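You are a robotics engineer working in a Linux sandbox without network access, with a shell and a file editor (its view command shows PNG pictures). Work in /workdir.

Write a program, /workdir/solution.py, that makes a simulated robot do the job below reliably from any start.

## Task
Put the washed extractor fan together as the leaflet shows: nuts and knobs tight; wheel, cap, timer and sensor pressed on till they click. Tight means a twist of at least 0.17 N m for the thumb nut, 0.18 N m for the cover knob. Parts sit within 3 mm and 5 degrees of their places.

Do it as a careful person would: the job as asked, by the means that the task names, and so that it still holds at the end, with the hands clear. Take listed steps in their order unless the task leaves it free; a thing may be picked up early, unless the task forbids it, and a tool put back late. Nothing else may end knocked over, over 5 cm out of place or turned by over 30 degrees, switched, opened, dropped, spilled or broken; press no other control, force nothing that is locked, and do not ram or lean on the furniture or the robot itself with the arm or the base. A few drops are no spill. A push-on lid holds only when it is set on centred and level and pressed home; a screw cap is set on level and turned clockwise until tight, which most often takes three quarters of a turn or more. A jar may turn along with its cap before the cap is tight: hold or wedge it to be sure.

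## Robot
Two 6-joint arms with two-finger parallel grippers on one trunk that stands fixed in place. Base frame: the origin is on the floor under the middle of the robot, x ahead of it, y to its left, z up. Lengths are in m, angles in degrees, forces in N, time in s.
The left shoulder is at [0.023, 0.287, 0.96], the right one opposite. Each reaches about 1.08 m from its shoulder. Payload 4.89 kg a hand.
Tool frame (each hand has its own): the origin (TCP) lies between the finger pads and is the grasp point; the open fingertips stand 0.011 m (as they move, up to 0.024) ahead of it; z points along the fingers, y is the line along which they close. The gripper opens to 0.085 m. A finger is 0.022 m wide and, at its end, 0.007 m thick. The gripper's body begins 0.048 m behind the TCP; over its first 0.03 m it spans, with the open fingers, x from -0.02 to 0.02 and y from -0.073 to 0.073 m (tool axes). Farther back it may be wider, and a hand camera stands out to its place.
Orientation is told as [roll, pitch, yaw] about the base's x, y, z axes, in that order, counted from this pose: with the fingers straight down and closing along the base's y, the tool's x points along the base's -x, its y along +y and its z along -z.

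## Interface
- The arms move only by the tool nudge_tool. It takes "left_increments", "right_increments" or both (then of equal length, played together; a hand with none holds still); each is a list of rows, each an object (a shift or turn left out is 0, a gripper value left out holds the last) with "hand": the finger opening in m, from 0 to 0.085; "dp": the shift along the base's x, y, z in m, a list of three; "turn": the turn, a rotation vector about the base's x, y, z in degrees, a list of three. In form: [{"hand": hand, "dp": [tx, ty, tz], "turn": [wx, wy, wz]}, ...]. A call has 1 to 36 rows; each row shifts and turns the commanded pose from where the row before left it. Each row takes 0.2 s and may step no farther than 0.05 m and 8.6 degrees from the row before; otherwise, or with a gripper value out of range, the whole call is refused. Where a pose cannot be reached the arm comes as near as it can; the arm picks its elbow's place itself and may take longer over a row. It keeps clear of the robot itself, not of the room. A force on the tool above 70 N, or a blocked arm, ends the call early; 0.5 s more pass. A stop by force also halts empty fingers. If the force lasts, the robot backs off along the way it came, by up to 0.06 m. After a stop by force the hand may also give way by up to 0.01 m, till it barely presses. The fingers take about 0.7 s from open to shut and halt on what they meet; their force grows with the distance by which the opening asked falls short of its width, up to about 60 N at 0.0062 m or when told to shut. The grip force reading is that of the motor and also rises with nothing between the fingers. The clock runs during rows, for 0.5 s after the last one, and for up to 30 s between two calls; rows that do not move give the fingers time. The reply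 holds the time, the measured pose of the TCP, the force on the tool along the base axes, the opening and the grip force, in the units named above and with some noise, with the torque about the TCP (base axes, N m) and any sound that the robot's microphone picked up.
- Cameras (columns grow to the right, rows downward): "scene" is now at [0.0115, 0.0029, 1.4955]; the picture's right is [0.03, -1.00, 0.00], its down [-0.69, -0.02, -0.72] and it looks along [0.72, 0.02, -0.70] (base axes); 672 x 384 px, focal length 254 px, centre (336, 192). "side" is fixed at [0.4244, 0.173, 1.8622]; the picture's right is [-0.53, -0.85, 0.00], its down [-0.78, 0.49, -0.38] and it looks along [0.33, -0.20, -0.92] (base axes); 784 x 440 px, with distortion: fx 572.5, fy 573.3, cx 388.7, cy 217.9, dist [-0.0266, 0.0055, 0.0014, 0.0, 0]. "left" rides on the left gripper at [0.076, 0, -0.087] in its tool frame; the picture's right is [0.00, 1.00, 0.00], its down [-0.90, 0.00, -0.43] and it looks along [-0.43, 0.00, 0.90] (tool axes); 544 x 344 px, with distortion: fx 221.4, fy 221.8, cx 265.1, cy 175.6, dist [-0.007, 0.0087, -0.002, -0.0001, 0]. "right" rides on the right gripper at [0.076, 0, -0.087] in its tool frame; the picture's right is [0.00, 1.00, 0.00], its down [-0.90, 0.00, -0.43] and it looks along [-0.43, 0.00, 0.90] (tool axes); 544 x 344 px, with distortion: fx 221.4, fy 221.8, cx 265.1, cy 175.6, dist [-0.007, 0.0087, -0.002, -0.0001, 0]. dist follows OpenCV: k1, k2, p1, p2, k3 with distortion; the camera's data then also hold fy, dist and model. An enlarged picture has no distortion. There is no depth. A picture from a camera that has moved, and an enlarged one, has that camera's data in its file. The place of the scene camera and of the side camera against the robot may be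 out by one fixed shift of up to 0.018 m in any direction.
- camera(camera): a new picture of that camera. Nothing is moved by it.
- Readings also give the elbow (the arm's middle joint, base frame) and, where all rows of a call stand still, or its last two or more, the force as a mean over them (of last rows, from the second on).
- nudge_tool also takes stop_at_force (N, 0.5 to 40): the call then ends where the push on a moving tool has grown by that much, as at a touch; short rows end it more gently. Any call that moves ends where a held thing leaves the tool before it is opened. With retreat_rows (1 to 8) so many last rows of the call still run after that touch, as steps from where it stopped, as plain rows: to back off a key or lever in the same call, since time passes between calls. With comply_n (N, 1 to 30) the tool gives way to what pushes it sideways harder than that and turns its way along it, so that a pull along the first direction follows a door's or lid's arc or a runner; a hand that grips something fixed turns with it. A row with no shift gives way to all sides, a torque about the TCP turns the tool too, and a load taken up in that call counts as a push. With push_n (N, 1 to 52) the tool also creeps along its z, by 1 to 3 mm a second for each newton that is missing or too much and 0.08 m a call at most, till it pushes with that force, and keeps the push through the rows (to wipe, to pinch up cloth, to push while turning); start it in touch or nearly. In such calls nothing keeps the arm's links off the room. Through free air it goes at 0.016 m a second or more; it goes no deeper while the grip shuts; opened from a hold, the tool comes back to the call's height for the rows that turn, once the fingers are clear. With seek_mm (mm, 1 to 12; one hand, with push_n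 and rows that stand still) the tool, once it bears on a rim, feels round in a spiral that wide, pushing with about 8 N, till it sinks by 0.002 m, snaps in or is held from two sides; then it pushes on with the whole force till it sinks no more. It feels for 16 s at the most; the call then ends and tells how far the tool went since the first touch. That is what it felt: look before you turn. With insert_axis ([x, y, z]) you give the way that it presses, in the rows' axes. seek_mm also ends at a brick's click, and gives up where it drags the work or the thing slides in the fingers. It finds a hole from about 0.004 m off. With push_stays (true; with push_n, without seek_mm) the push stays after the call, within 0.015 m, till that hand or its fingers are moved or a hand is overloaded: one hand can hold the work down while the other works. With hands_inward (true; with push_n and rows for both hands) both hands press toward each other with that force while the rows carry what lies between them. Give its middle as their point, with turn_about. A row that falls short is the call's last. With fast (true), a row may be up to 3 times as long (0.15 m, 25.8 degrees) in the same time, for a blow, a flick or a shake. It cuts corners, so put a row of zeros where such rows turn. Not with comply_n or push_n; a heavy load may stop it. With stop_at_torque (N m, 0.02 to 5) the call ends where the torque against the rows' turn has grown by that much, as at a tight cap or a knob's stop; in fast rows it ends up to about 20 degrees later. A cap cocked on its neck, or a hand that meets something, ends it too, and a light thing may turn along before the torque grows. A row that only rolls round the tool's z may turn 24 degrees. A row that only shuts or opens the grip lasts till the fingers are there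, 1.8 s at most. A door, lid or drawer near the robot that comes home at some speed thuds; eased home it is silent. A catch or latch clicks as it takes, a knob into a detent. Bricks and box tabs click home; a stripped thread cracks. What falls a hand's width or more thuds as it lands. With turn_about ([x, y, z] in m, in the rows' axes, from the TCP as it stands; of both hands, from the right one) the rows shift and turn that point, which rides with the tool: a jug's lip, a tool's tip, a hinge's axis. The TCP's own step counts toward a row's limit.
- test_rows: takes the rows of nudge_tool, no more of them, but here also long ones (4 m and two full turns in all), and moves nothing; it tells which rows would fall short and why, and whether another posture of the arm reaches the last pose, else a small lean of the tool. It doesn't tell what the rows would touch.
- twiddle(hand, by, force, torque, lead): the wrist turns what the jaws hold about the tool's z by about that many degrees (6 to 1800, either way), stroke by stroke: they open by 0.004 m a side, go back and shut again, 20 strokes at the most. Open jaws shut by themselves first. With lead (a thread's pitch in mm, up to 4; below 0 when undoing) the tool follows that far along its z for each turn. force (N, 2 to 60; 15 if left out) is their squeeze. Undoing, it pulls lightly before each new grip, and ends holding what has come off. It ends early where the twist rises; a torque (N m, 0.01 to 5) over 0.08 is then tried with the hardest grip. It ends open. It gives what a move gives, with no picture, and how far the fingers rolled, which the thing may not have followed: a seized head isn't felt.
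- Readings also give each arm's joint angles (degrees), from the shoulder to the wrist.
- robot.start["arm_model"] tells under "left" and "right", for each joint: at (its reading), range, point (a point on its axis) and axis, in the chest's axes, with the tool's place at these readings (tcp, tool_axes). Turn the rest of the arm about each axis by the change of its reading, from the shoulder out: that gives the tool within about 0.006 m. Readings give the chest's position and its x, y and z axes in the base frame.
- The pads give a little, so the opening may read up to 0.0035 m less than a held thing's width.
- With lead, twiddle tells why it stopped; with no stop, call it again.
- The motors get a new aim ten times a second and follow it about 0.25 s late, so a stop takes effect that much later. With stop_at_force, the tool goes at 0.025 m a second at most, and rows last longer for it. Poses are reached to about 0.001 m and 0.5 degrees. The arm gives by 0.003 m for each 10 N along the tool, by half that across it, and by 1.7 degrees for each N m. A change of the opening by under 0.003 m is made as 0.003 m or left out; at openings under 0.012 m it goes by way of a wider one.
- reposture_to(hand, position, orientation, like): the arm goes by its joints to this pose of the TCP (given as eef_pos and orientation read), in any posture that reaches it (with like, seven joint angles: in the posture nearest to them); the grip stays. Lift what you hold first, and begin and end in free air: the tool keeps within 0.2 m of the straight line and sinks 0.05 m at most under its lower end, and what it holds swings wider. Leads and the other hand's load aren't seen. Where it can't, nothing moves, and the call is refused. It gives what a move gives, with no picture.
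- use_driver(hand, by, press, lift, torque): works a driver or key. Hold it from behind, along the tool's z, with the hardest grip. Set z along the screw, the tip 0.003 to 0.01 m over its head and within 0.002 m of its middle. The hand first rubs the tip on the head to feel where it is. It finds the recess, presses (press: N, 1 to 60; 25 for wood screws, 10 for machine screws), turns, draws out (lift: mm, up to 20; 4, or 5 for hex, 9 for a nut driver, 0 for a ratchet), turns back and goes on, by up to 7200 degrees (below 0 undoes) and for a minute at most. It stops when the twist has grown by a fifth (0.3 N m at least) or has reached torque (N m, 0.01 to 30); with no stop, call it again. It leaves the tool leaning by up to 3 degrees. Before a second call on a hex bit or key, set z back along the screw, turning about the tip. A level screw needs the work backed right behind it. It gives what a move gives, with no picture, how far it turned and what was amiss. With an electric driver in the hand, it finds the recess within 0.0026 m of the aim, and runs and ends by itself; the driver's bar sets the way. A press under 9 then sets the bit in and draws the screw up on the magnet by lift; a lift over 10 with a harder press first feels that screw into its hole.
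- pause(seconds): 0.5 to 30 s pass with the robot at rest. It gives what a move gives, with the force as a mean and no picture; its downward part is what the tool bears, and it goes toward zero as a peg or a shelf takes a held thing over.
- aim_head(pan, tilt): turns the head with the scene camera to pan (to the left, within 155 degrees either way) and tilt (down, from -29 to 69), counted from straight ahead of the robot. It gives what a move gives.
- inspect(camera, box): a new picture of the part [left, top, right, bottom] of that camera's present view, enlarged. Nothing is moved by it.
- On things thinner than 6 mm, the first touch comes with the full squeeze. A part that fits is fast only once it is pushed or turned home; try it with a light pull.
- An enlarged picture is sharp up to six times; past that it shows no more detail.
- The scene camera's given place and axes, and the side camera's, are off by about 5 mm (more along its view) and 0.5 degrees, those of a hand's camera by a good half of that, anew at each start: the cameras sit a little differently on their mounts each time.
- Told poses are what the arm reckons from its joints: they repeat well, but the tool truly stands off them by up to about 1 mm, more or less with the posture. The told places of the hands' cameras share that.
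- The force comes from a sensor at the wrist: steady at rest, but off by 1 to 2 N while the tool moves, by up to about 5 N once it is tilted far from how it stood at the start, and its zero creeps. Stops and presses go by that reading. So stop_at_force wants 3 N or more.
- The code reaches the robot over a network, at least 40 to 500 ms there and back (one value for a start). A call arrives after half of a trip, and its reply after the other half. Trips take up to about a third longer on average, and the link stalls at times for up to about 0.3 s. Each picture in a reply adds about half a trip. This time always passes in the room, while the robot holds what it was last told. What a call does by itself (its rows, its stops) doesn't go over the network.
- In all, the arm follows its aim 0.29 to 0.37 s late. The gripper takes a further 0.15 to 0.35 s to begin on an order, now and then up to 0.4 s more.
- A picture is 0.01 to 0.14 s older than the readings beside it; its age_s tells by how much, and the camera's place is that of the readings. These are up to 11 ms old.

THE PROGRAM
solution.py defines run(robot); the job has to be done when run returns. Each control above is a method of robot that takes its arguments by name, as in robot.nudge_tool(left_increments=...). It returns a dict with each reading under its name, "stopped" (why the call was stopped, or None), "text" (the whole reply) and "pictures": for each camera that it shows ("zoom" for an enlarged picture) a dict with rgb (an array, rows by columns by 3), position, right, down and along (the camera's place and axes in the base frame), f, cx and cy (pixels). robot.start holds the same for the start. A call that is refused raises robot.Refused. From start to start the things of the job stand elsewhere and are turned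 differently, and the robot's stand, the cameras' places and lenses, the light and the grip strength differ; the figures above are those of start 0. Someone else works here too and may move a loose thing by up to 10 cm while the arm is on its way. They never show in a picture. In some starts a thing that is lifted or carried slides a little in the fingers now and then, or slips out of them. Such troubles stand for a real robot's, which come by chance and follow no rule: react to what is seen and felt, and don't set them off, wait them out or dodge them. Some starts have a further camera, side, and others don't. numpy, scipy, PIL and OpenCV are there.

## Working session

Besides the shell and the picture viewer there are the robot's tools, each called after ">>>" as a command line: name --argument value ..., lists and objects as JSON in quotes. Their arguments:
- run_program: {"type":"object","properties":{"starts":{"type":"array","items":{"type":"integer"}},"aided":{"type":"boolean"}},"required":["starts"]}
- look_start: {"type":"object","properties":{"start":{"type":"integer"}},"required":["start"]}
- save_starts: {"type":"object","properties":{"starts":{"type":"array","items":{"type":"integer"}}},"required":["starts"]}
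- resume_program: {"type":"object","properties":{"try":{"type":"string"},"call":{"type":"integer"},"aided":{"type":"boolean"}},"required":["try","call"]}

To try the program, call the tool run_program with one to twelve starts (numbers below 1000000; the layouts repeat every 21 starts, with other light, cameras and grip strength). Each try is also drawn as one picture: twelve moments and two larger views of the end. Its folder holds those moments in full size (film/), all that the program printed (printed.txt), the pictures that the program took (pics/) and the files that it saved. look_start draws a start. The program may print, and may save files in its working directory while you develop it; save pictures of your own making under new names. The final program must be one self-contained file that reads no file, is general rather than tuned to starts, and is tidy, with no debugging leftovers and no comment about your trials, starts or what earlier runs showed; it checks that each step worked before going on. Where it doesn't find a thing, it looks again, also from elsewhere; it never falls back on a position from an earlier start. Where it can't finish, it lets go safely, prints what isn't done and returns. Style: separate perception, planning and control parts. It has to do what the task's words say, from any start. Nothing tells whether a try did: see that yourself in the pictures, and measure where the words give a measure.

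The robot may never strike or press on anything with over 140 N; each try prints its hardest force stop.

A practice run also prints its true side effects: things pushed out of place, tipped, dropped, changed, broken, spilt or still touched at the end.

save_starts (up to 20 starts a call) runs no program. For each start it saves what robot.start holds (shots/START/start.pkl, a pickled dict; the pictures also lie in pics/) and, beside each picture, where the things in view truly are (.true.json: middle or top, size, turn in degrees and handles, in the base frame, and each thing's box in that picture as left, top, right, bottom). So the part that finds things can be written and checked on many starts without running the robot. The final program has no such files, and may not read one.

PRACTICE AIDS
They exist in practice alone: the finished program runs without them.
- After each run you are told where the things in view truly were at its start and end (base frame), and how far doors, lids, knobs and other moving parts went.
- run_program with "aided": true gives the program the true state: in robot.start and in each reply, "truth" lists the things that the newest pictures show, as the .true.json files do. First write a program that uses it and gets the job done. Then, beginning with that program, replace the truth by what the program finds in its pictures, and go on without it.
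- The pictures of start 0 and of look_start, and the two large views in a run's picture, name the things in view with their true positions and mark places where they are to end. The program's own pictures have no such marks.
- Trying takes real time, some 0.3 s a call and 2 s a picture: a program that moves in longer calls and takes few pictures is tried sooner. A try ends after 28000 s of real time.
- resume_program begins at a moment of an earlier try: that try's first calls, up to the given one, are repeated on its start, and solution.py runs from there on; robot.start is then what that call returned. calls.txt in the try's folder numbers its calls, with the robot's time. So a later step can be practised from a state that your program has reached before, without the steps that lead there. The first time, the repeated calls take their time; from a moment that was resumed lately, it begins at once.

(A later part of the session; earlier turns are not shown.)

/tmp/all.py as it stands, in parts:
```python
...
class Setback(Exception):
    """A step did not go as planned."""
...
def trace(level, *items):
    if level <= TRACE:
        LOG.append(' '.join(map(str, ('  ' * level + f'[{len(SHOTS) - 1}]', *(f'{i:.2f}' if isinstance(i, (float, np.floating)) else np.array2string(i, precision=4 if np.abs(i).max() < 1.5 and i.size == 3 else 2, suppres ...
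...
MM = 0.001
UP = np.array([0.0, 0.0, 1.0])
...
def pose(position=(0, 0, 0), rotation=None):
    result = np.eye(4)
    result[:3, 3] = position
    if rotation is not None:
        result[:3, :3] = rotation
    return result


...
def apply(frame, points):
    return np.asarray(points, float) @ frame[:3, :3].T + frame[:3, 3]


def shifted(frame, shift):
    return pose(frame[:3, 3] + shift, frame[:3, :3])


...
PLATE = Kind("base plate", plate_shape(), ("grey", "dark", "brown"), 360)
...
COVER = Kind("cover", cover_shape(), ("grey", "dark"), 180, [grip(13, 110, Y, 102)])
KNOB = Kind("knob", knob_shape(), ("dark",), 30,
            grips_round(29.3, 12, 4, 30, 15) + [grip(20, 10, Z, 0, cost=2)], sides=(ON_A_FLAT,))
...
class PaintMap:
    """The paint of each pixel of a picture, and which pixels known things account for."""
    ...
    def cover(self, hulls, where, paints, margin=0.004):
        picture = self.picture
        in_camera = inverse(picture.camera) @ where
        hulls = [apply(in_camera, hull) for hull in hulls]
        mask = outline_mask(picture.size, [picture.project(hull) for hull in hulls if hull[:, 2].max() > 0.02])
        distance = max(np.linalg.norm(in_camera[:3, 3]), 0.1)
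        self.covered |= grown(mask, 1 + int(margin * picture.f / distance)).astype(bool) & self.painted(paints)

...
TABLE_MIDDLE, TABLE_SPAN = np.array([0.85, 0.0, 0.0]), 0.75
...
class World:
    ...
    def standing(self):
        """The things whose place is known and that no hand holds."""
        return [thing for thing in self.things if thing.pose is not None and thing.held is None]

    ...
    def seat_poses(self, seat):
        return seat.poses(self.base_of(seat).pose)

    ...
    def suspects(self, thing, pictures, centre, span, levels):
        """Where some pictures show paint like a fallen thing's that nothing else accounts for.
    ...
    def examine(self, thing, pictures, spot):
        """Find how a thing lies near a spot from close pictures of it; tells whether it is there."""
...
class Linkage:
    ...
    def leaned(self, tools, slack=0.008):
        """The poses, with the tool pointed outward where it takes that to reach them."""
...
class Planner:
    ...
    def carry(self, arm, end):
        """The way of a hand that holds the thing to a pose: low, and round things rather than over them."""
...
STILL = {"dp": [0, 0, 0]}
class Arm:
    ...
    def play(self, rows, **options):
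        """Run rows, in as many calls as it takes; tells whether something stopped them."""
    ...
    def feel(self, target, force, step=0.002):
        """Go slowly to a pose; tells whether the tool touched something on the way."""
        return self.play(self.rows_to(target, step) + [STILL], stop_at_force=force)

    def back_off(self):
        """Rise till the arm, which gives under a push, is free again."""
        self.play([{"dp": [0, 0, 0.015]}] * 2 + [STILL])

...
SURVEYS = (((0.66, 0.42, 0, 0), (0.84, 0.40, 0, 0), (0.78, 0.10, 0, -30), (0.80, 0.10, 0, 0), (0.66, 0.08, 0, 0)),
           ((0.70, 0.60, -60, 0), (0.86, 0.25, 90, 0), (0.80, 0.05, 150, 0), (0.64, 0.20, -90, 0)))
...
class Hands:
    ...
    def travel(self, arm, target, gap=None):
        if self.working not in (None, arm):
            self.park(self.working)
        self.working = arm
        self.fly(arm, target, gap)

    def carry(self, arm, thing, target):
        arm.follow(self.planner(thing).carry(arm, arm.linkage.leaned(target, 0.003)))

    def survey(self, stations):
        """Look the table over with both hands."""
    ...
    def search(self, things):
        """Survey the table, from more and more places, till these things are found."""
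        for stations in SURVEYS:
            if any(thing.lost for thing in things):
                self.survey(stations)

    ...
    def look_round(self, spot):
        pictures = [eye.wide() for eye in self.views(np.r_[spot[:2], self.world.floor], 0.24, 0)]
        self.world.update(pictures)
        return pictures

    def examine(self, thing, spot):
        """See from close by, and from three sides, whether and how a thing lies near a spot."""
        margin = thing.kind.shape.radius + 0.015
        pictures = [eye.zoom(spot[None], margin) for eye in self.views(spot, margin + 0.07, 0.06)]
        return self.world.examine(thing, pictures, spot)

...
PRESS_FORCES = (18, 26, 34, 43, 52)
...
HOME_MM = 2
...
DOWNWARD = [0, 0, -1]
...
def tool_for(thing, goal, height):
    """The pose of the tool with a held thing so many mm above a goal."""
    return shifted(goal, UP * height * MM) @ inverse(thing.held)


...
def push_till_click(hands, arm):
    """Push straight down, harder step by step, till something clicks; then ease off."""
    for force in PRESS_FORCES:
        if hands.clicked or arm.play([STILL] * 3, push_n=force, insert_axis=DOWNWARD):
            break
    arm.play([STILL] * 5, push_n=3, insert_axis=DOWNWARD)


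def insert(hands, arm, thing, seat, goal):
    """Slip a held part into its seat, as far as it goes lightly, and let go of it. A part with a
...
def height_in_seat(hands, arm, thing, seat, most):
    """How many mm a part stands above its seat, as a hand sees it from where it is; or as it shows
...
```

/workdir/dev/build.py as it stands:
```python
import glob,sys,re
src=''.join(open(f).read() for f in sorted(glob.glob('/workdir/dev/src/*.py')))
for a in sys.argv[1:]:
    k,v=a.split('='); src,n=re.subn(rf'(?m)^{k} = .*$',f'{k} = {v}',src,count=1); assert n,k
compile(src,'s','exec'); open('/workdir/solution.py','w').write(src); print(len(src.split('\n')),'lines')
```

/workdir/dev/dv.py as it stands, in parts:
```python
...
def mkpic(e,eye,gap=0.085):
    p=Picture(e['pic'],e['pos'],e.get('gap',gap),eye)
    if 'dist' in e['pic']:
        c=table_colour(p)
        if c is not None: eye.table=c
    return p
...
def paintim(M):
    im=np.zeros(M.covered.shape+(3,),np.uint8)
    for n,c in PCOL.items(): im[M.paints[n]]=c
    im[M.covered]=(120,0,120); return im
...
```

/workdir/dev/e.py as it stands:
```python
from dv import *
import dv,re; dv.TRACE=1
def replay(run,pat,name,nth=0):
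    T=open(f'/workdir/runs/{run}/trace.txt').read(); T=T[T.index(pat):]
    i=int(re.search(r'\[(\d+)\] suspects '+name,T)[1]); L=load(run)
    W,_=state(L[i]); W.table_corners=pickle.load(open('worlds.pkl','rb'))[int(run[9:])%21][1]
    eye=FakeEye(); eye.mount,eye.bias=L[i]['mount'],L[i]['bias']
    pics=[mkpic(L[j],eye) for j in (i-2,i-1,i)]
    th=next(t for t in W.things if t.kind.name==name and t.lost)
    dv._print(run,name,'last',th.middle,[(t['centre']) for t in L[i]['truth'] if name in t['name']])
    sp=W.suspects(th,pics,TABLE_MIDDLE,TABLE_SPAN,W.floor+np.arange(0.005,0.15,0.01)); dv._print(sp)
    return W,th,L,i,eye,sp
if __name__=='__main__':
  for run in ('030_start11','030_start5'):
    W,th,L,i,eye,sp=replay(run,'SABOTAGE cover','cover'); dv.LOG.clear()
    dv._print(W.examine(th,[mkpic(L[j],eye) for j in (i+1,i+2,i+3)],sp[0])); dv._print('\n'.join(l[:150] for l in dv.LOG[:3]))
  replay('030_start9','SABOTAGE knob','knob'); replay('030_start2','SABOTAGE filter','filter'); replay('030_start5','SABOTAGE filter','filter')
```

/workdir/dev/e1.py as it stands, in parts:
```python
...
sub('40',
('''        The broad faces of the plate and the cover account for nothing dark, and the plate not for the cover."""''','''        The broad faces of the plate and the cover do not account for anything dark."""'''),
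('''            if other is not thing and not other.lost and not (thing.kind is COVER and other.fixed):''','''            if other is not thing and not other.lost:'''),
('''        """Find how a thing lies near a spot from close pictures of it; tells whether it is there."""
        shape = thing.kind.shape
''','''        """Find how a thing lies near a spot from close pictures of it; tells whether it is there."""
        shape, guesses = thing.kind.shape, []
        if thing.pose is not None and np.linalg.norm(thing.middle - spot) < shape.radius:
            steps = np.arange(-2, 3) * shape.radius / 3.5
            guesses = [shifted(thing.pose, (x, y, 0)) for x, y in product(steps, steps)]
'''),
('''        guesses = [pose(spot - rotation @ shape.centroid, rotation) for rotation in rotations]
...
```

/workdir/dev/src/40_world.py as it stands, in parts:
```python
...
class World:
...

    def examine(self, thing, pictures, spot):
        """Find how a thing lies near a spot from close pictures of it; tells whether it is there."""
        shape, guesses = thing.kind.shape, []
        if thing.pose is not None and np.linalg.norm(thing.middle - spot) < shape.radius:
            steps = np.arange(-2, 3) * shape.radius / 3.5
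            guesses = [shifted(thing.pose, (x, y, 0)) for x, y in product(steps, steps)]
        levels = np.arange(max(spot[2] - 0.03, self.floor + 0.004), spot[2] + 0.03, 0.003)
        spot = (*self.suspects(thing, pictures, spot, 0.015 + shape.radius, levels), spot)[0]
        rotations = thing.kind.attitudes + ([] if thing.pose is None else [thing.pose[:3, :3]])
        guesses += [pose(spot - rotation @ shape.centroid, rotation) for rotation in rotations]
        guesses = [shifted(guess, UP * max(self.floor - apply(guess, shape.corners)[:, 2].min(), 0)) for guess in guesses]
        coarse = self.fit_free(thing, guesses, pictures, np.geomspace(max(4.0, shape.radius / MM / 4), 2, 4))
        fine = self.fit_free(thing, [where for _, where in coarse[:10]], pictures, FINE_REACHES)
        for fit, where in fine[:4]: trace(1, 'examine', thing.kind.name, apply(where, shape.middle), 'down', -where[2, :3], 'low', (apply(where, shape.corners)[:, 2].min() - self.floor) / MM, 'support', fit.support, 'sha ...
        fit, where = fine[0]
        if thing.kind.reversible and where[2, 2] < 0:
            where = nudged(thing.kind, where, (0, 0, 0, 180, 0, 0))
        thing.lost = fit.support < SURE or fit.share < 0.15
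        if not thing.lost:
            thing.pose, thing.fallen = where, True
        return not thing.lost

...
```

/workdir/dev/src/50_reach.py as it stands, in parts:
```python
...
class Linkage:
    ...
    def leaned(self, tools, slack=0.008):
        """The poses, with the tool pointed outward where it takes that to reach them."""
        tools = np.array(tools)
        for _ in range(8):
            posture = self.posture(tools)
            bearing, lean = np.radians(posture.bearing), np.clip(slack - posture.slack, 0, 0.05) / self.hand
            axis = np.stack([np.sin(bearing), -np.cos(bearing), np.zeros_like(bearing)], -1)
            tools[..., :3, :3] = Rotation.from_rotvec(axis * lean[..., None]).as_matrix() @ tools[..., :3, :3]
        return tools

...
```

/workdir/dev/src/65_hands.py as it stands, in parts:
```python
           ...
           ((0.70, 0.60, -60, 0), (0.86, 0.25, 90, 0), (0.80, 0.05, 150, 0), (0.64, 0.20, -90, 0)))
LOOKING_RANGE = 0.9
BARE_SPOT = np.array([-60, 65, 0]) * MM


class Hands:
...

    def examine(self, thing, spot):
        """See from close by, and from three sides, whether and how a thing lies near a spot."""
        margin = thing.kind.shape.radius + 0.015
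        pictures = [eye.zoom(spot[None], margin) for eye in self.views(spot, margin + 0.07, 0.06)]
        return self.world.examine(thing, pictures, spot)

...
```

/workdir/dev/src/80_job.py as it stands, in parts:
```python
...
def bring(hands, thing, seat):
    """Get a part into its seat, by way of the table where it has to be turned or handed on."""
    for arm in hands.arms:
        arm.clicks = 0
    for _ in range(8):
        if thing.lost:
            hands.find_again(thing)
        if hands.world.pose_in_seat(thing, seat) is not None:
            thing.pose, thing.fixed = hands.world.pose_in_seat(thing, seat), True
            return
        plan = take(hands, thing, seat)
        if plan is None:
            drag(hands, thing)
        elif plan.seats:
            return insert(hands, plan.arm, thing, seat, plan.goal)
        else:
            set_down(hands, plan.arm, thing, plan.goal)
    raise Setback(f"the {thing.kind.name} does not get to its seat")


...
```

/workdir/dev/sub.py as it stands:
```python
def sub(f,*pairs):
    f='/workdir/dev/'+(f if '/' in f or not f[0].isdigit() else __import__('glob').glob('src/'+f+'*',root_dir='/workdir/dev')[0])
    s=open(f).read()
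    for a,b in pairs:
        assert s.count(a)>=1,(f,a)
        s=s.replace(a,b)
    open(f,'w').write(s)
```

View /tmp/a.png

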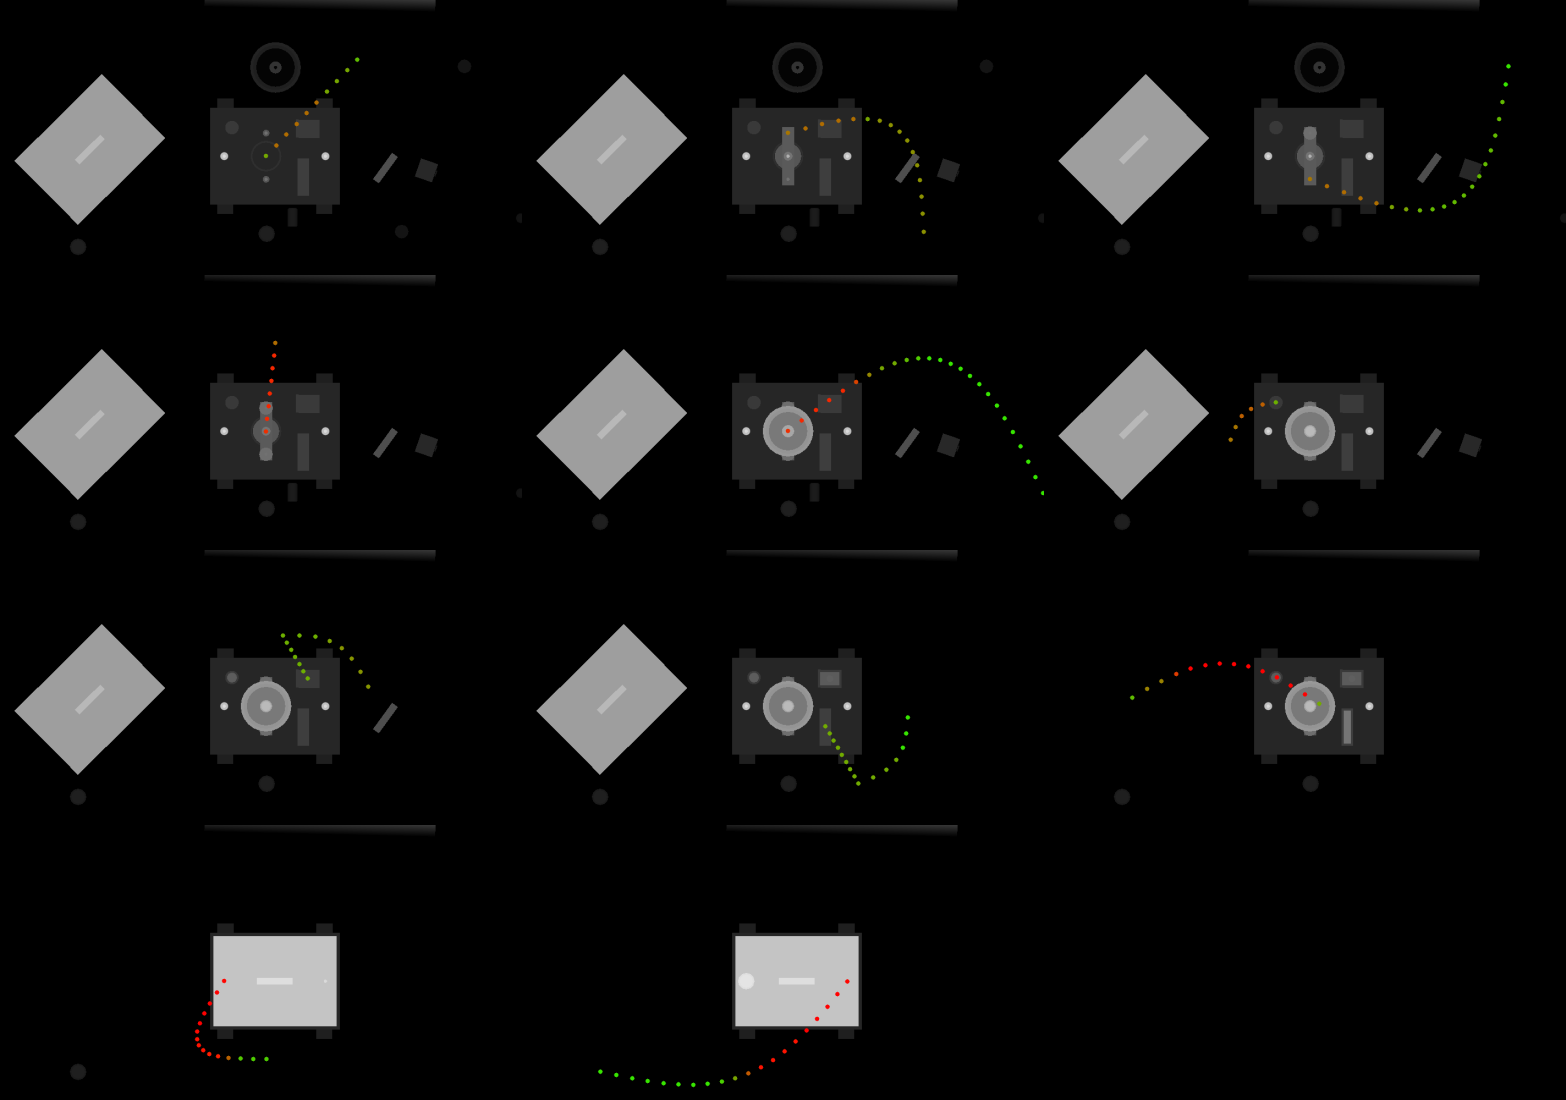

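```bash
cd /workdir/dev; cat > e2.py <<'EOF'
from e import *
W,th,L,i,eye,sp=replay('030_start9','SABOTAGE knob','knob')
ims=[]
for j in (i-2,i-1,i):
    p=mkpic(L[j],eye); M=PaintMap(p)
    for other in W.standing():
        if other is not th and not other.lost:
            hulls, paints = other.kind.shape.hulls, other.kind.paints
            broad = other.kind in (PLATE, COVER)
            M.cover(hulls, other.pose, set(paints) - ({"dark"} if broad else set()))
            if broad: M.cover([hull for hull in hulls if np.ptp(hull, axis=0).max() < 0.12], other.pose, paints)
    ims.append(np.vstack([p.rgb[:,:,::-1],paintim(M)]))
cv2.imwrite('/tmp/a.png',np.hstack(ims))
EOF
python e2.py
```

```text
030_start9 knob last [ 0.764 -0.041  0.75 ] [[0.765, 0.142, 0.873], [0.761, -0.018, 0.873]]
[]
```

View /tmp/a.png

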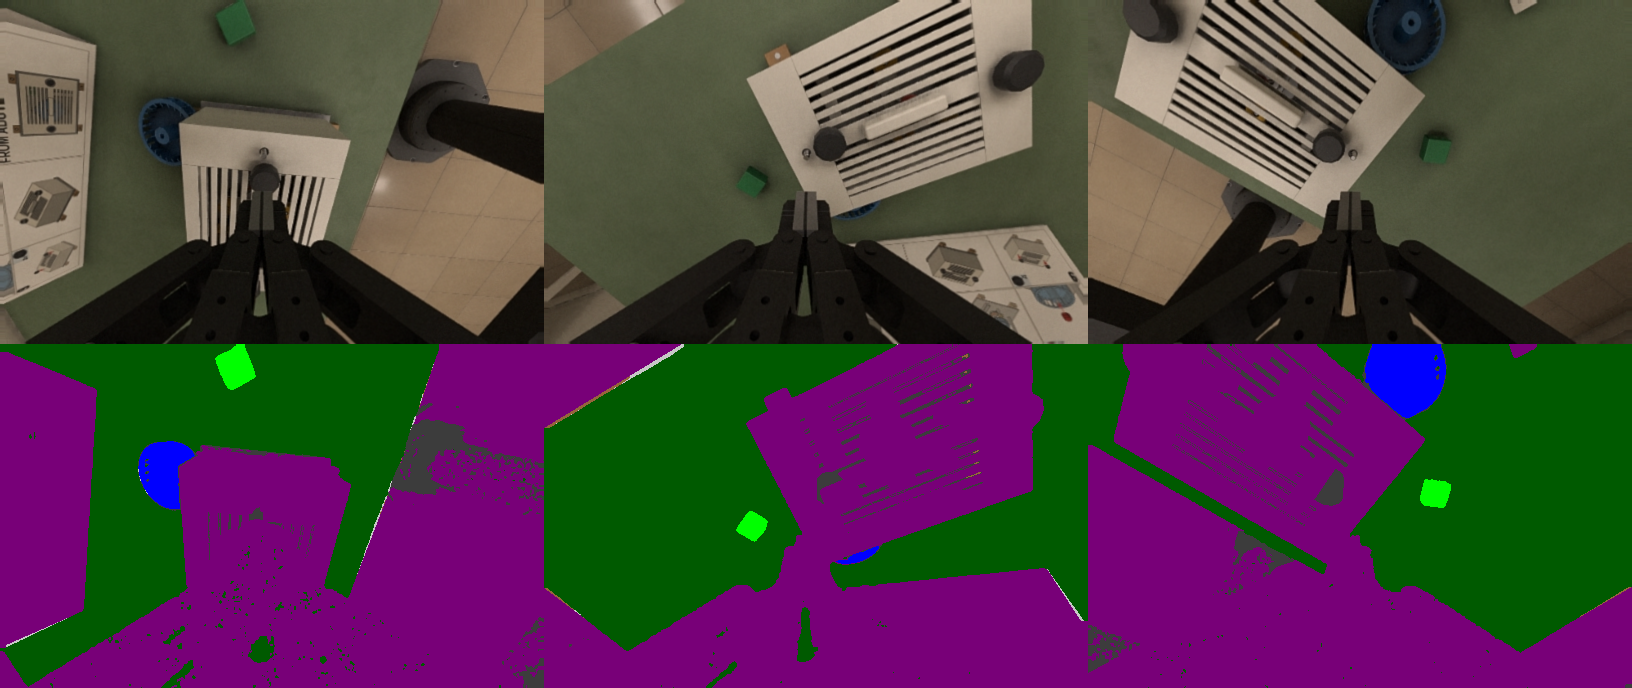

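```bash
cd /workdir/dev; python - <<'EOF'
from sub import sub
sub('40',('''        The broad faces of the plate and the cover do not account for anything dark."""
        paint_maps = [PaintMap(picture) for picture in pictures]
        for paint_map, other in product(paint_maps, self.standing()):
            if other is not thing and not other.lost:
                hulls, paints = other.kind.shape.hulls, other.kind.paints
                broad = other.kind in (PLATE, COVER)
                paint_map.cover(hulls, other.pose, set(paints) - ({"dark"} if broad else set()))
                if broad:
                    paint_map.cover([hull for hull in hulls if np.ptp(hull, axis=0).max() < 0.12], other.pose, paints)
''','''        Broad faces, and whatever is under the cover, do not account for anything dark."""
        paint_maps = [PaintMap(picture) for picture in pictures]
        closed = any(other.fixed for other in self.things if other.kind is COVER)
        for paint_map, other in product(paint_maps, self.standing()):
            if other is not thing and not other.lost:
                hulls, paints = other.kind.shape.hulls, other.kind.paints
                paint_map.cover(hulls, other.pose, set(paints) - {"dark"})
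                if other.kind is COVER or (closed and other.fixed and other.kind is not KNOB):
                    continue
                small = [hull for hull in hulls if np.ptp(hull, axis=0).max() < 0.12]
                paint_map.cover(small if other.kind is PLATE else hulls, other.pose, paints)
'''),
('''    def examine(self, thing, pictures, spot):
        """Find how a thing lies near a spot from close pictures of it; tells whether it is there."""
        shape, guesses = thing.kind.shape, []
        if thing.pose is not None and np.linalg.norm(thing.middle - spot) < shape.radius:
            steps = np.arange(-2, 3) * shape.radius / 3.5
            guesses = [shifted(thing.pose, (x, y, 0)) for x, y in product(steps, steps)]
''','''    def examine(self, thing, pictures, spot, hunch):
        """Find how a thing lies near a spot from close pictures of it; tells whether it is there.
        A hunch, if any, is a pose that it may well have."""
        shape, guesses = thing.kind.shape, []
        if hunch is not None and np.linalg.norm(apply(hunch, shape.middle) - spot) < shape.radius:
            steps = np.arange(-2, 3) * shape.radius / 3.5
            guesses = [shifted(hunch, (x, y, 0)) for x, y in product(steps, steps)]
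'''),
('''([] if thing.pose is None else [thing.pose[:3, :3]])''','''([] if hunch is None else [hunch[:3, :3]])'''))
sub('65',('''    def examine(self, thing, spot):
        """See from close by, and from three sides, whether and how a thing lies near a spot."""
''','''    def examine(self, thing, spot, hunch=None):
        """See from close by, and from three sides, whether and how a thing lies near a spot."""
'''),
('''pictures, spot)

    def find_again(self, thing):
        """Look for a lost thing round the place where it was, and then all over the table."""
        looks = [partial(self.survey, stations) for stations in SURVEYS]
        if thing.pose is not None:
            looks.insert(0, partial(self.look_round, thing.middle))
        for look in looks:
            pictures = look()
            if not thing.lost:
                return
            levels = self.world.floor + np.arange(0.005, 0.13, 0.01)
            for spot in self.world.suspects(thing, pictures, TABLE_MIDDLE, TABLE_SPAN, levels)[:2]:
                if self.examine(thing, spot):
                    return
        raise Setback(f"the {thing.kind.name} is nowhere to be seen")
''','''pictures, spot, thing.pose if hunch is None else hunch)

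    def spotted(self, thing, pictures):
        """Whether some wide pictures have shown a lost thing, or lead to it."""
        if thing.lost:
            spots = self.world.suspects(thing, pictures, TABLE_MIDDLE, TABLE_SPAN, self.world.floor + FALL_LEVELS)
            return any(self.examine(thing, spot) for spot in spots[:2])
        return True

    def find_again(self, thing, home):
        """Look for a lost thing round the place where it was, at its home if that is near, and all over the table."""
        if thing.pose is not None:
            if self.spotted(thing, self.look_round(thing.middle)):
                return
            spot = apply(home, thing.kind.shape.middle)
            if thing.fallen and np.linalg.norm((spot - thing.middle)[:2]) < 0.12 and self.examine(thing, spot, home):
                return
        if not any(self.spotted(thing, self.survey(stations)) for stations in SURVEYS):
            raise Setback(f"the {thing.kind.name} is nowhere to be seen")
'''),
('''LOOKING_RANGE = 0.9
''','''LOOKING_RANGE = 0.9
FALL_LEVELS = np.arange(0.005, 0.15, 0.01)
'''))
sub('80',('''    for arm in hands.arms:
        arm.clicks = 0
    for _ in range(8):
        if thing.lost:
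            hands.find_again(thing)
''','''    for _ in range(8):
        if thing.lost:
            hands.find_again(thing, hands.world.seat_poses(seat)[0])
'''))
EOF
grep -n "clicks\|clicked" src/*.py; sed -i 's/W.examine(th,\[mkpic(L\[j\],eye) for j in (i+1,i+2,i+3)\],sp\[0\])/W.examine(th,[mkpic(L[j],eye) for j in (i+1,i+2,i+3)],sp[0],th.pose)/' e.py; python e.py | cut -c1-170; grep -h "heard" /workdir/runs/028_start*/trace.txt | sed 's/.*heard/heard/' | cut -c1-70 | sed 's/[0-9.]\+/N/g' | sort | uniq -c | sort -rn | head
```

```text
src/60_arm.py:20:        self.clicks = 0
src/60_arm.py:42:            self.clicks += len(re.findall(r"heard:.*(snap|click)", self.reply["text"]))
src/65_hands.py:26:    def clicked(self):
src/65_hands.py:27:        return any(arm.clicks for arm in self.arms)
src/70_skills.py:109:    """Push straight down, harder step by step, till something clicks; then ease off."""
src/70_skills.py:111:        if hands.clicked or arm.play([STILL] * 3, push_n=force, insert_axis=DOWNWARD):
src/70_skills.py:168:    """Press a part with the fingertips, harder step by step, till it clicks."""
src/70_skills.py:177:    trace(0, 'pressed to', (arm.tool - tool)[2, 3] / MM, hands.clicked)
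src/70_skills.py:179:    if not hands.clicked:
src/80_job.py:47:    if seat.press_gap is not None and not hands.clicked:
030_start11 cover last [ 0.765 -0.001  0.799] [[0.758, 0.086, 0.839], [0.701, 0.356, 0.75], [0.679, 0.266, 0.75]]
[[0.85  0.176 0.745]]
False
  [-1] suspects cover [[0.792, 0.167, 0.744]]
  [-1] examine cover [0.7789 0.1635 0.8549] down [-0.9858  0.1489  0.0779] low -10.90 support 0.28 share 0.16 evidence -45.59
  [-1] examine cover [0.7921 0.154  0.8627] down [-0.9982 -0.0566 -0.0216] low 5.02 support 0.28 share 0.23 evidence -63.38
030_start5 cover last [ 0.822 -0.052  0.811] [[0.796, 0.036, 0.835], [0.682, 0.106, 0.75], [0.668, 0.227, 0.75]]
[[0.925 0.075 0.765]
 [0.8   0.125 0.765]]
False
  [-1] suspects cover [[0.751, 0.117, 0.771], [0.942, -0.099, 0.762]]
  [-1] examine cover [0.7503 0.1083 0.8766] down [-0.6838 -0.7297 -0.0008] low 0.13 support 0.57 share 0.14 evidence 52.53
  [-1] examine cover [0.7634 0.12   0.8783] down [-0.6739  0.7388 -0.0069] low 1.85 support 0.48 share 0.17 evidence 30.83
030_start9 knob last [ 0.764 -0.041  0.75 ] [[0.765, 0.142, 0.873], [0.761, -0.018, 0.873]]
[[ 0.762 -0.019  0.865]]
030_start2 filter last [ 0.727 -0.002  0.765] [[0.724, -0.002, 0.795]]
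[[ 0.592 -0.053  0.805]]
030_start5 filter last [ 0.777 -0.101  0.765] [[0.777, -0.102, 0.789]]
[]
     39 heard: snap
      3 heard: thud stopped in row N: the held thing left the tool
```

```bash
cd /workdir/dev; python - <<'EOF'
from sub import sub
sub('65',('''    @property
    def clicked(self):
        return any(arm.clicks for arm in self.arms)

''',''))
sub('60',('''        self.clicks = 0
''','''        self.heard_click = False
'''),('''            self.clicks += len(re.findall(r"heard:.*(snap|click)", self.reply["text"]))
''','''            self.heard_click |= bool(re.search(r"heard:.*(snap|click)", self.reply["text"]))
'''))
sub('24',('''    fallen: bool = False
''','''    fallen: bool = False
    clicked: bool = False
'''))
sub('70',('''def push_till_click(hands, arm):
    """Push straight down, harder step by step, till something clicks; then ease off."""
    for force in PRESS_FORCES:
        if hands.clicked or arm.play([STILL] * 3, push_n=force, insert_axis=DOWNWARD):
            break
    arm.play([STILL] * 5, push_n=3, insert_axis=DOWNWARD)
''','''def push_till_click(arm, thing):
    """Push straight down on a part, harder step by step, till it clicks; then ease off."""
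    for force in PRESS_FORCES:
        if arm.heard_click or arm.play([STILL] * 3, push_n=force, insert_axis=DOWNWARD):
            break
    arm.play([STILL] * 5, push_n=3, insert_axis=DOWNWARD)
    thing.clicked = arm.heard_click
'''),
('''    hands.carry(arm, thing, tool_for(thing, goal, seat.entry + 10))
''','''    hands.carry(arm, thing, tool_for(thing, goal, seat.entry + 10))
    arm.heard_click = False
'''),
('''                push_till_click(hands, arm)
            let_go''','''                push_till_click(arm, thing)
            let_go'''),
('''    if arm.feel(shifted(tool, -UP * 0.005), 4):
        push_till_click(hands, arm)
    trace(0, 'pressed to', (arm.tool - tool)[2, 3] / MM, hands.clicked)
    arm.back_off()
    if not hands.clicked:
        hands.travel(arm, arm.linkage.leaned(shifted(tool, UP * 0.035), 0.003), 0.03)
        height = height_in_seat(hands, arm, thing, seat, seat.slip)
        raise Setback(f"the {thing.kind.name} does not click and stands {height:.1f} mm above its seat")
''','''    arm.heard_click = False
    if arm.feel(shifted(tool, -UP * 0.005), 4):
        push_till_click(arm, thing)
    felt = (arm.tool - tool)[2, 3] / MM
    trace(0, 'pressed to', felt, thing.clicked)
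    arm.back_off()
    if not thing.clicked:
        hands.travel(arm, arm.linkage.leaned(shifted(tool, UP * 0.035), 0.003), 0.03)
        height = height_in_seat(hands, arm, thing, seat, seat.slip)
        if max(height, felt) > CLICKED_MM:
            raise Setback(f"the {thing.kind.name} does not click and stands {height:.1f} mm above its seat")
'''),
('''    """Press a part with the fingertips, harder step by step, till it clicks."""''','''    """Press a part with the fingertips till it clicks, or shows that it has clicked before."""'''),
('''    if height > HOME_MM:
''','''    if height > HOME_MM:
        thing.clicked = False
'''),
('''            thing.fixed, thing.fallen = False, True
''','''            thing.fixed, thing.clicked, thing.fallen = False, False, True
'''),
('HOME_MM = 2\n','HOME_MM, CLICKED_MM = 2, 1\n'))
sub('80',('not hands.clicked','not thing.clicked'))
EOF
grep -h "pressed to" /workdir/runs/028_start*/trace.txt | awk '{print $4,$5}' | sort -n | tr '\n' ';'; echo; grep -h -B8 "pressed to" /workdir/runs/028_start3/trace.txt | cut -c1-220 | head -30
```

```text
-0.20 True;0.00 True;0.00 True;0.10 True;0.10 True;0.10 True;0.10 True;0.20 True;0.20 True;0.20 True;0.20 True;0.30 True;0.30 True;0.30 True;0.30 True;0.30 True;0.30 True;0.40 True;0.40 True;0.40 True;0.40 True;0.50 True;0.50 True;0.50 True;0.60 True;0.70 True;0.70 True;0.80 True;1.00 True;
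  [52] held cap [-0.3  -0.19  0.    0.01 -0.73 -0.  ] support 0.92 share 0.54 | free [-0.42 -0.21  0.21  0.   -1.49 -0.  ] 0.93
  [52] align [0.01 0.01] support 0.92 evidence 92.93 bias [0.0991 0.2246 0.4   ]
    [52] right 684.00 8 {'stop_at_force': 6} [ 0.7656 -0.0341  0.8725] [ 0.1  0.4 15.4] F [ 0.5 -0.7  0.6] T 0.04 gap 17.70 stopped in row 8: 
[52] inserted to 1.20 off [ 0.19 -0.1 ]
    [52] right 694.00 7 {'stop_at_force': 4} [ 0.7655 -0.034   0.8827] [-0.1 -0.1 14.9] F [ 0.2 -0.9  0.6] T 0.05 gap 0.00 stopped in row 5: 
    [52] right 695.40 3 {'push_n': 18, 'insert_axis': [0, 0, -1]} [ 0.7659 -0.0337  0.8823] [-0.1 -0.4 14.9] F [-2.4 -1.9 18.1] T 0.06 gap 0.00
    [52] right 696.80 3 {'push_n': 26, 'insert_axis': [0, 0, -1]} [ 0.7658 -0.0336  0.8815] [-0.1 -0.5 14.9] F [-3.4 -3.1 25.9] T 0.05 gap 0.00 heard: snap
    [52] right 698.60 5 {'push_n': 3, 'insert_axis': [0, 0, -1]} [ 0.7657 -0.0338  0.8815] [-0.1 -0.1 14.9] F [ 0.1 -1.   3. ] T 0.04 gap 0.00
[52] pressed to 0.50 True
--
    [65] right 811.50 11 {'stop_at_force': 6} [0.8186 0.0293 0.8159] [ 0.   1.6 30. ] F [ 0.3 -0.5  0.4] T 0.04 gap 18.00 stopped in row 5: 
[65] inserted to 13.01 off [-0.05  0.1 ]
    [65] right 815.40 2 {'push_n': 10, 'seek_mm': 4, 'insert_axis': [0, 0, -1]} [0.8182 0.0286 0.8065] [-0.1  1.2 30. ] F [ 0.1 -1.1  1.3] T 0.05 gap 18.00 the right tool went since the first touch: [-0.0005, -0.0006, -0
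[65] sought to 3.59 off [-0.18 -0.52]
    [65] left 837.30 8 {'stop_at_force': 4} [0.8165 0.0285 0.8235] [  0.   -0.1 -14.8] F [-0.6 -0.5  0.6] T 0.02 gap 0.00 stopped in row 6: 
    [65] left 838.80 3 {'push_n': 18, 'insert_axis': [0, 0, -1]} [0.8165 0.0283 0.8232] [  0.   -0.2 -14.8] F [-4.7  1.3 17.6] T 0.03 gap 0.00
    [65] left 840.10 3 {'push_n': 26, 'insert_axis': [0, 0, -1]} [0.8165 0.0284 0.8221] [  0.   -0.2 -14.8] F [-6.6  2.6 23.4] T 0.01 gap 0.00 heard: snap
    [65] left 842.00 5 {'push_n': 3, 'insert_axis': [0, 0, -1]} [0.8166 0.0286 0.8222] [  0.   -0.1 -14.8] F [-0.6 -0.3  2.3] T 0.02 gap 0.00
[65] pressed to 0.20 True
```

```bash
cd /workdir/dev; python build.py ATTEMPTS=6; grep -n "^SABOTAGE\|^DRAGTEST\|^ATTEMPTS" ../solution.py; timeout 500 python mc.py base 0 3 | tail -5
```

```text
2329 lines
2157:ATTEMPTS = 6
2288:SABOTAGE = 0
2314:DRAGTEST = 0
base 3 fails 0 2s
```

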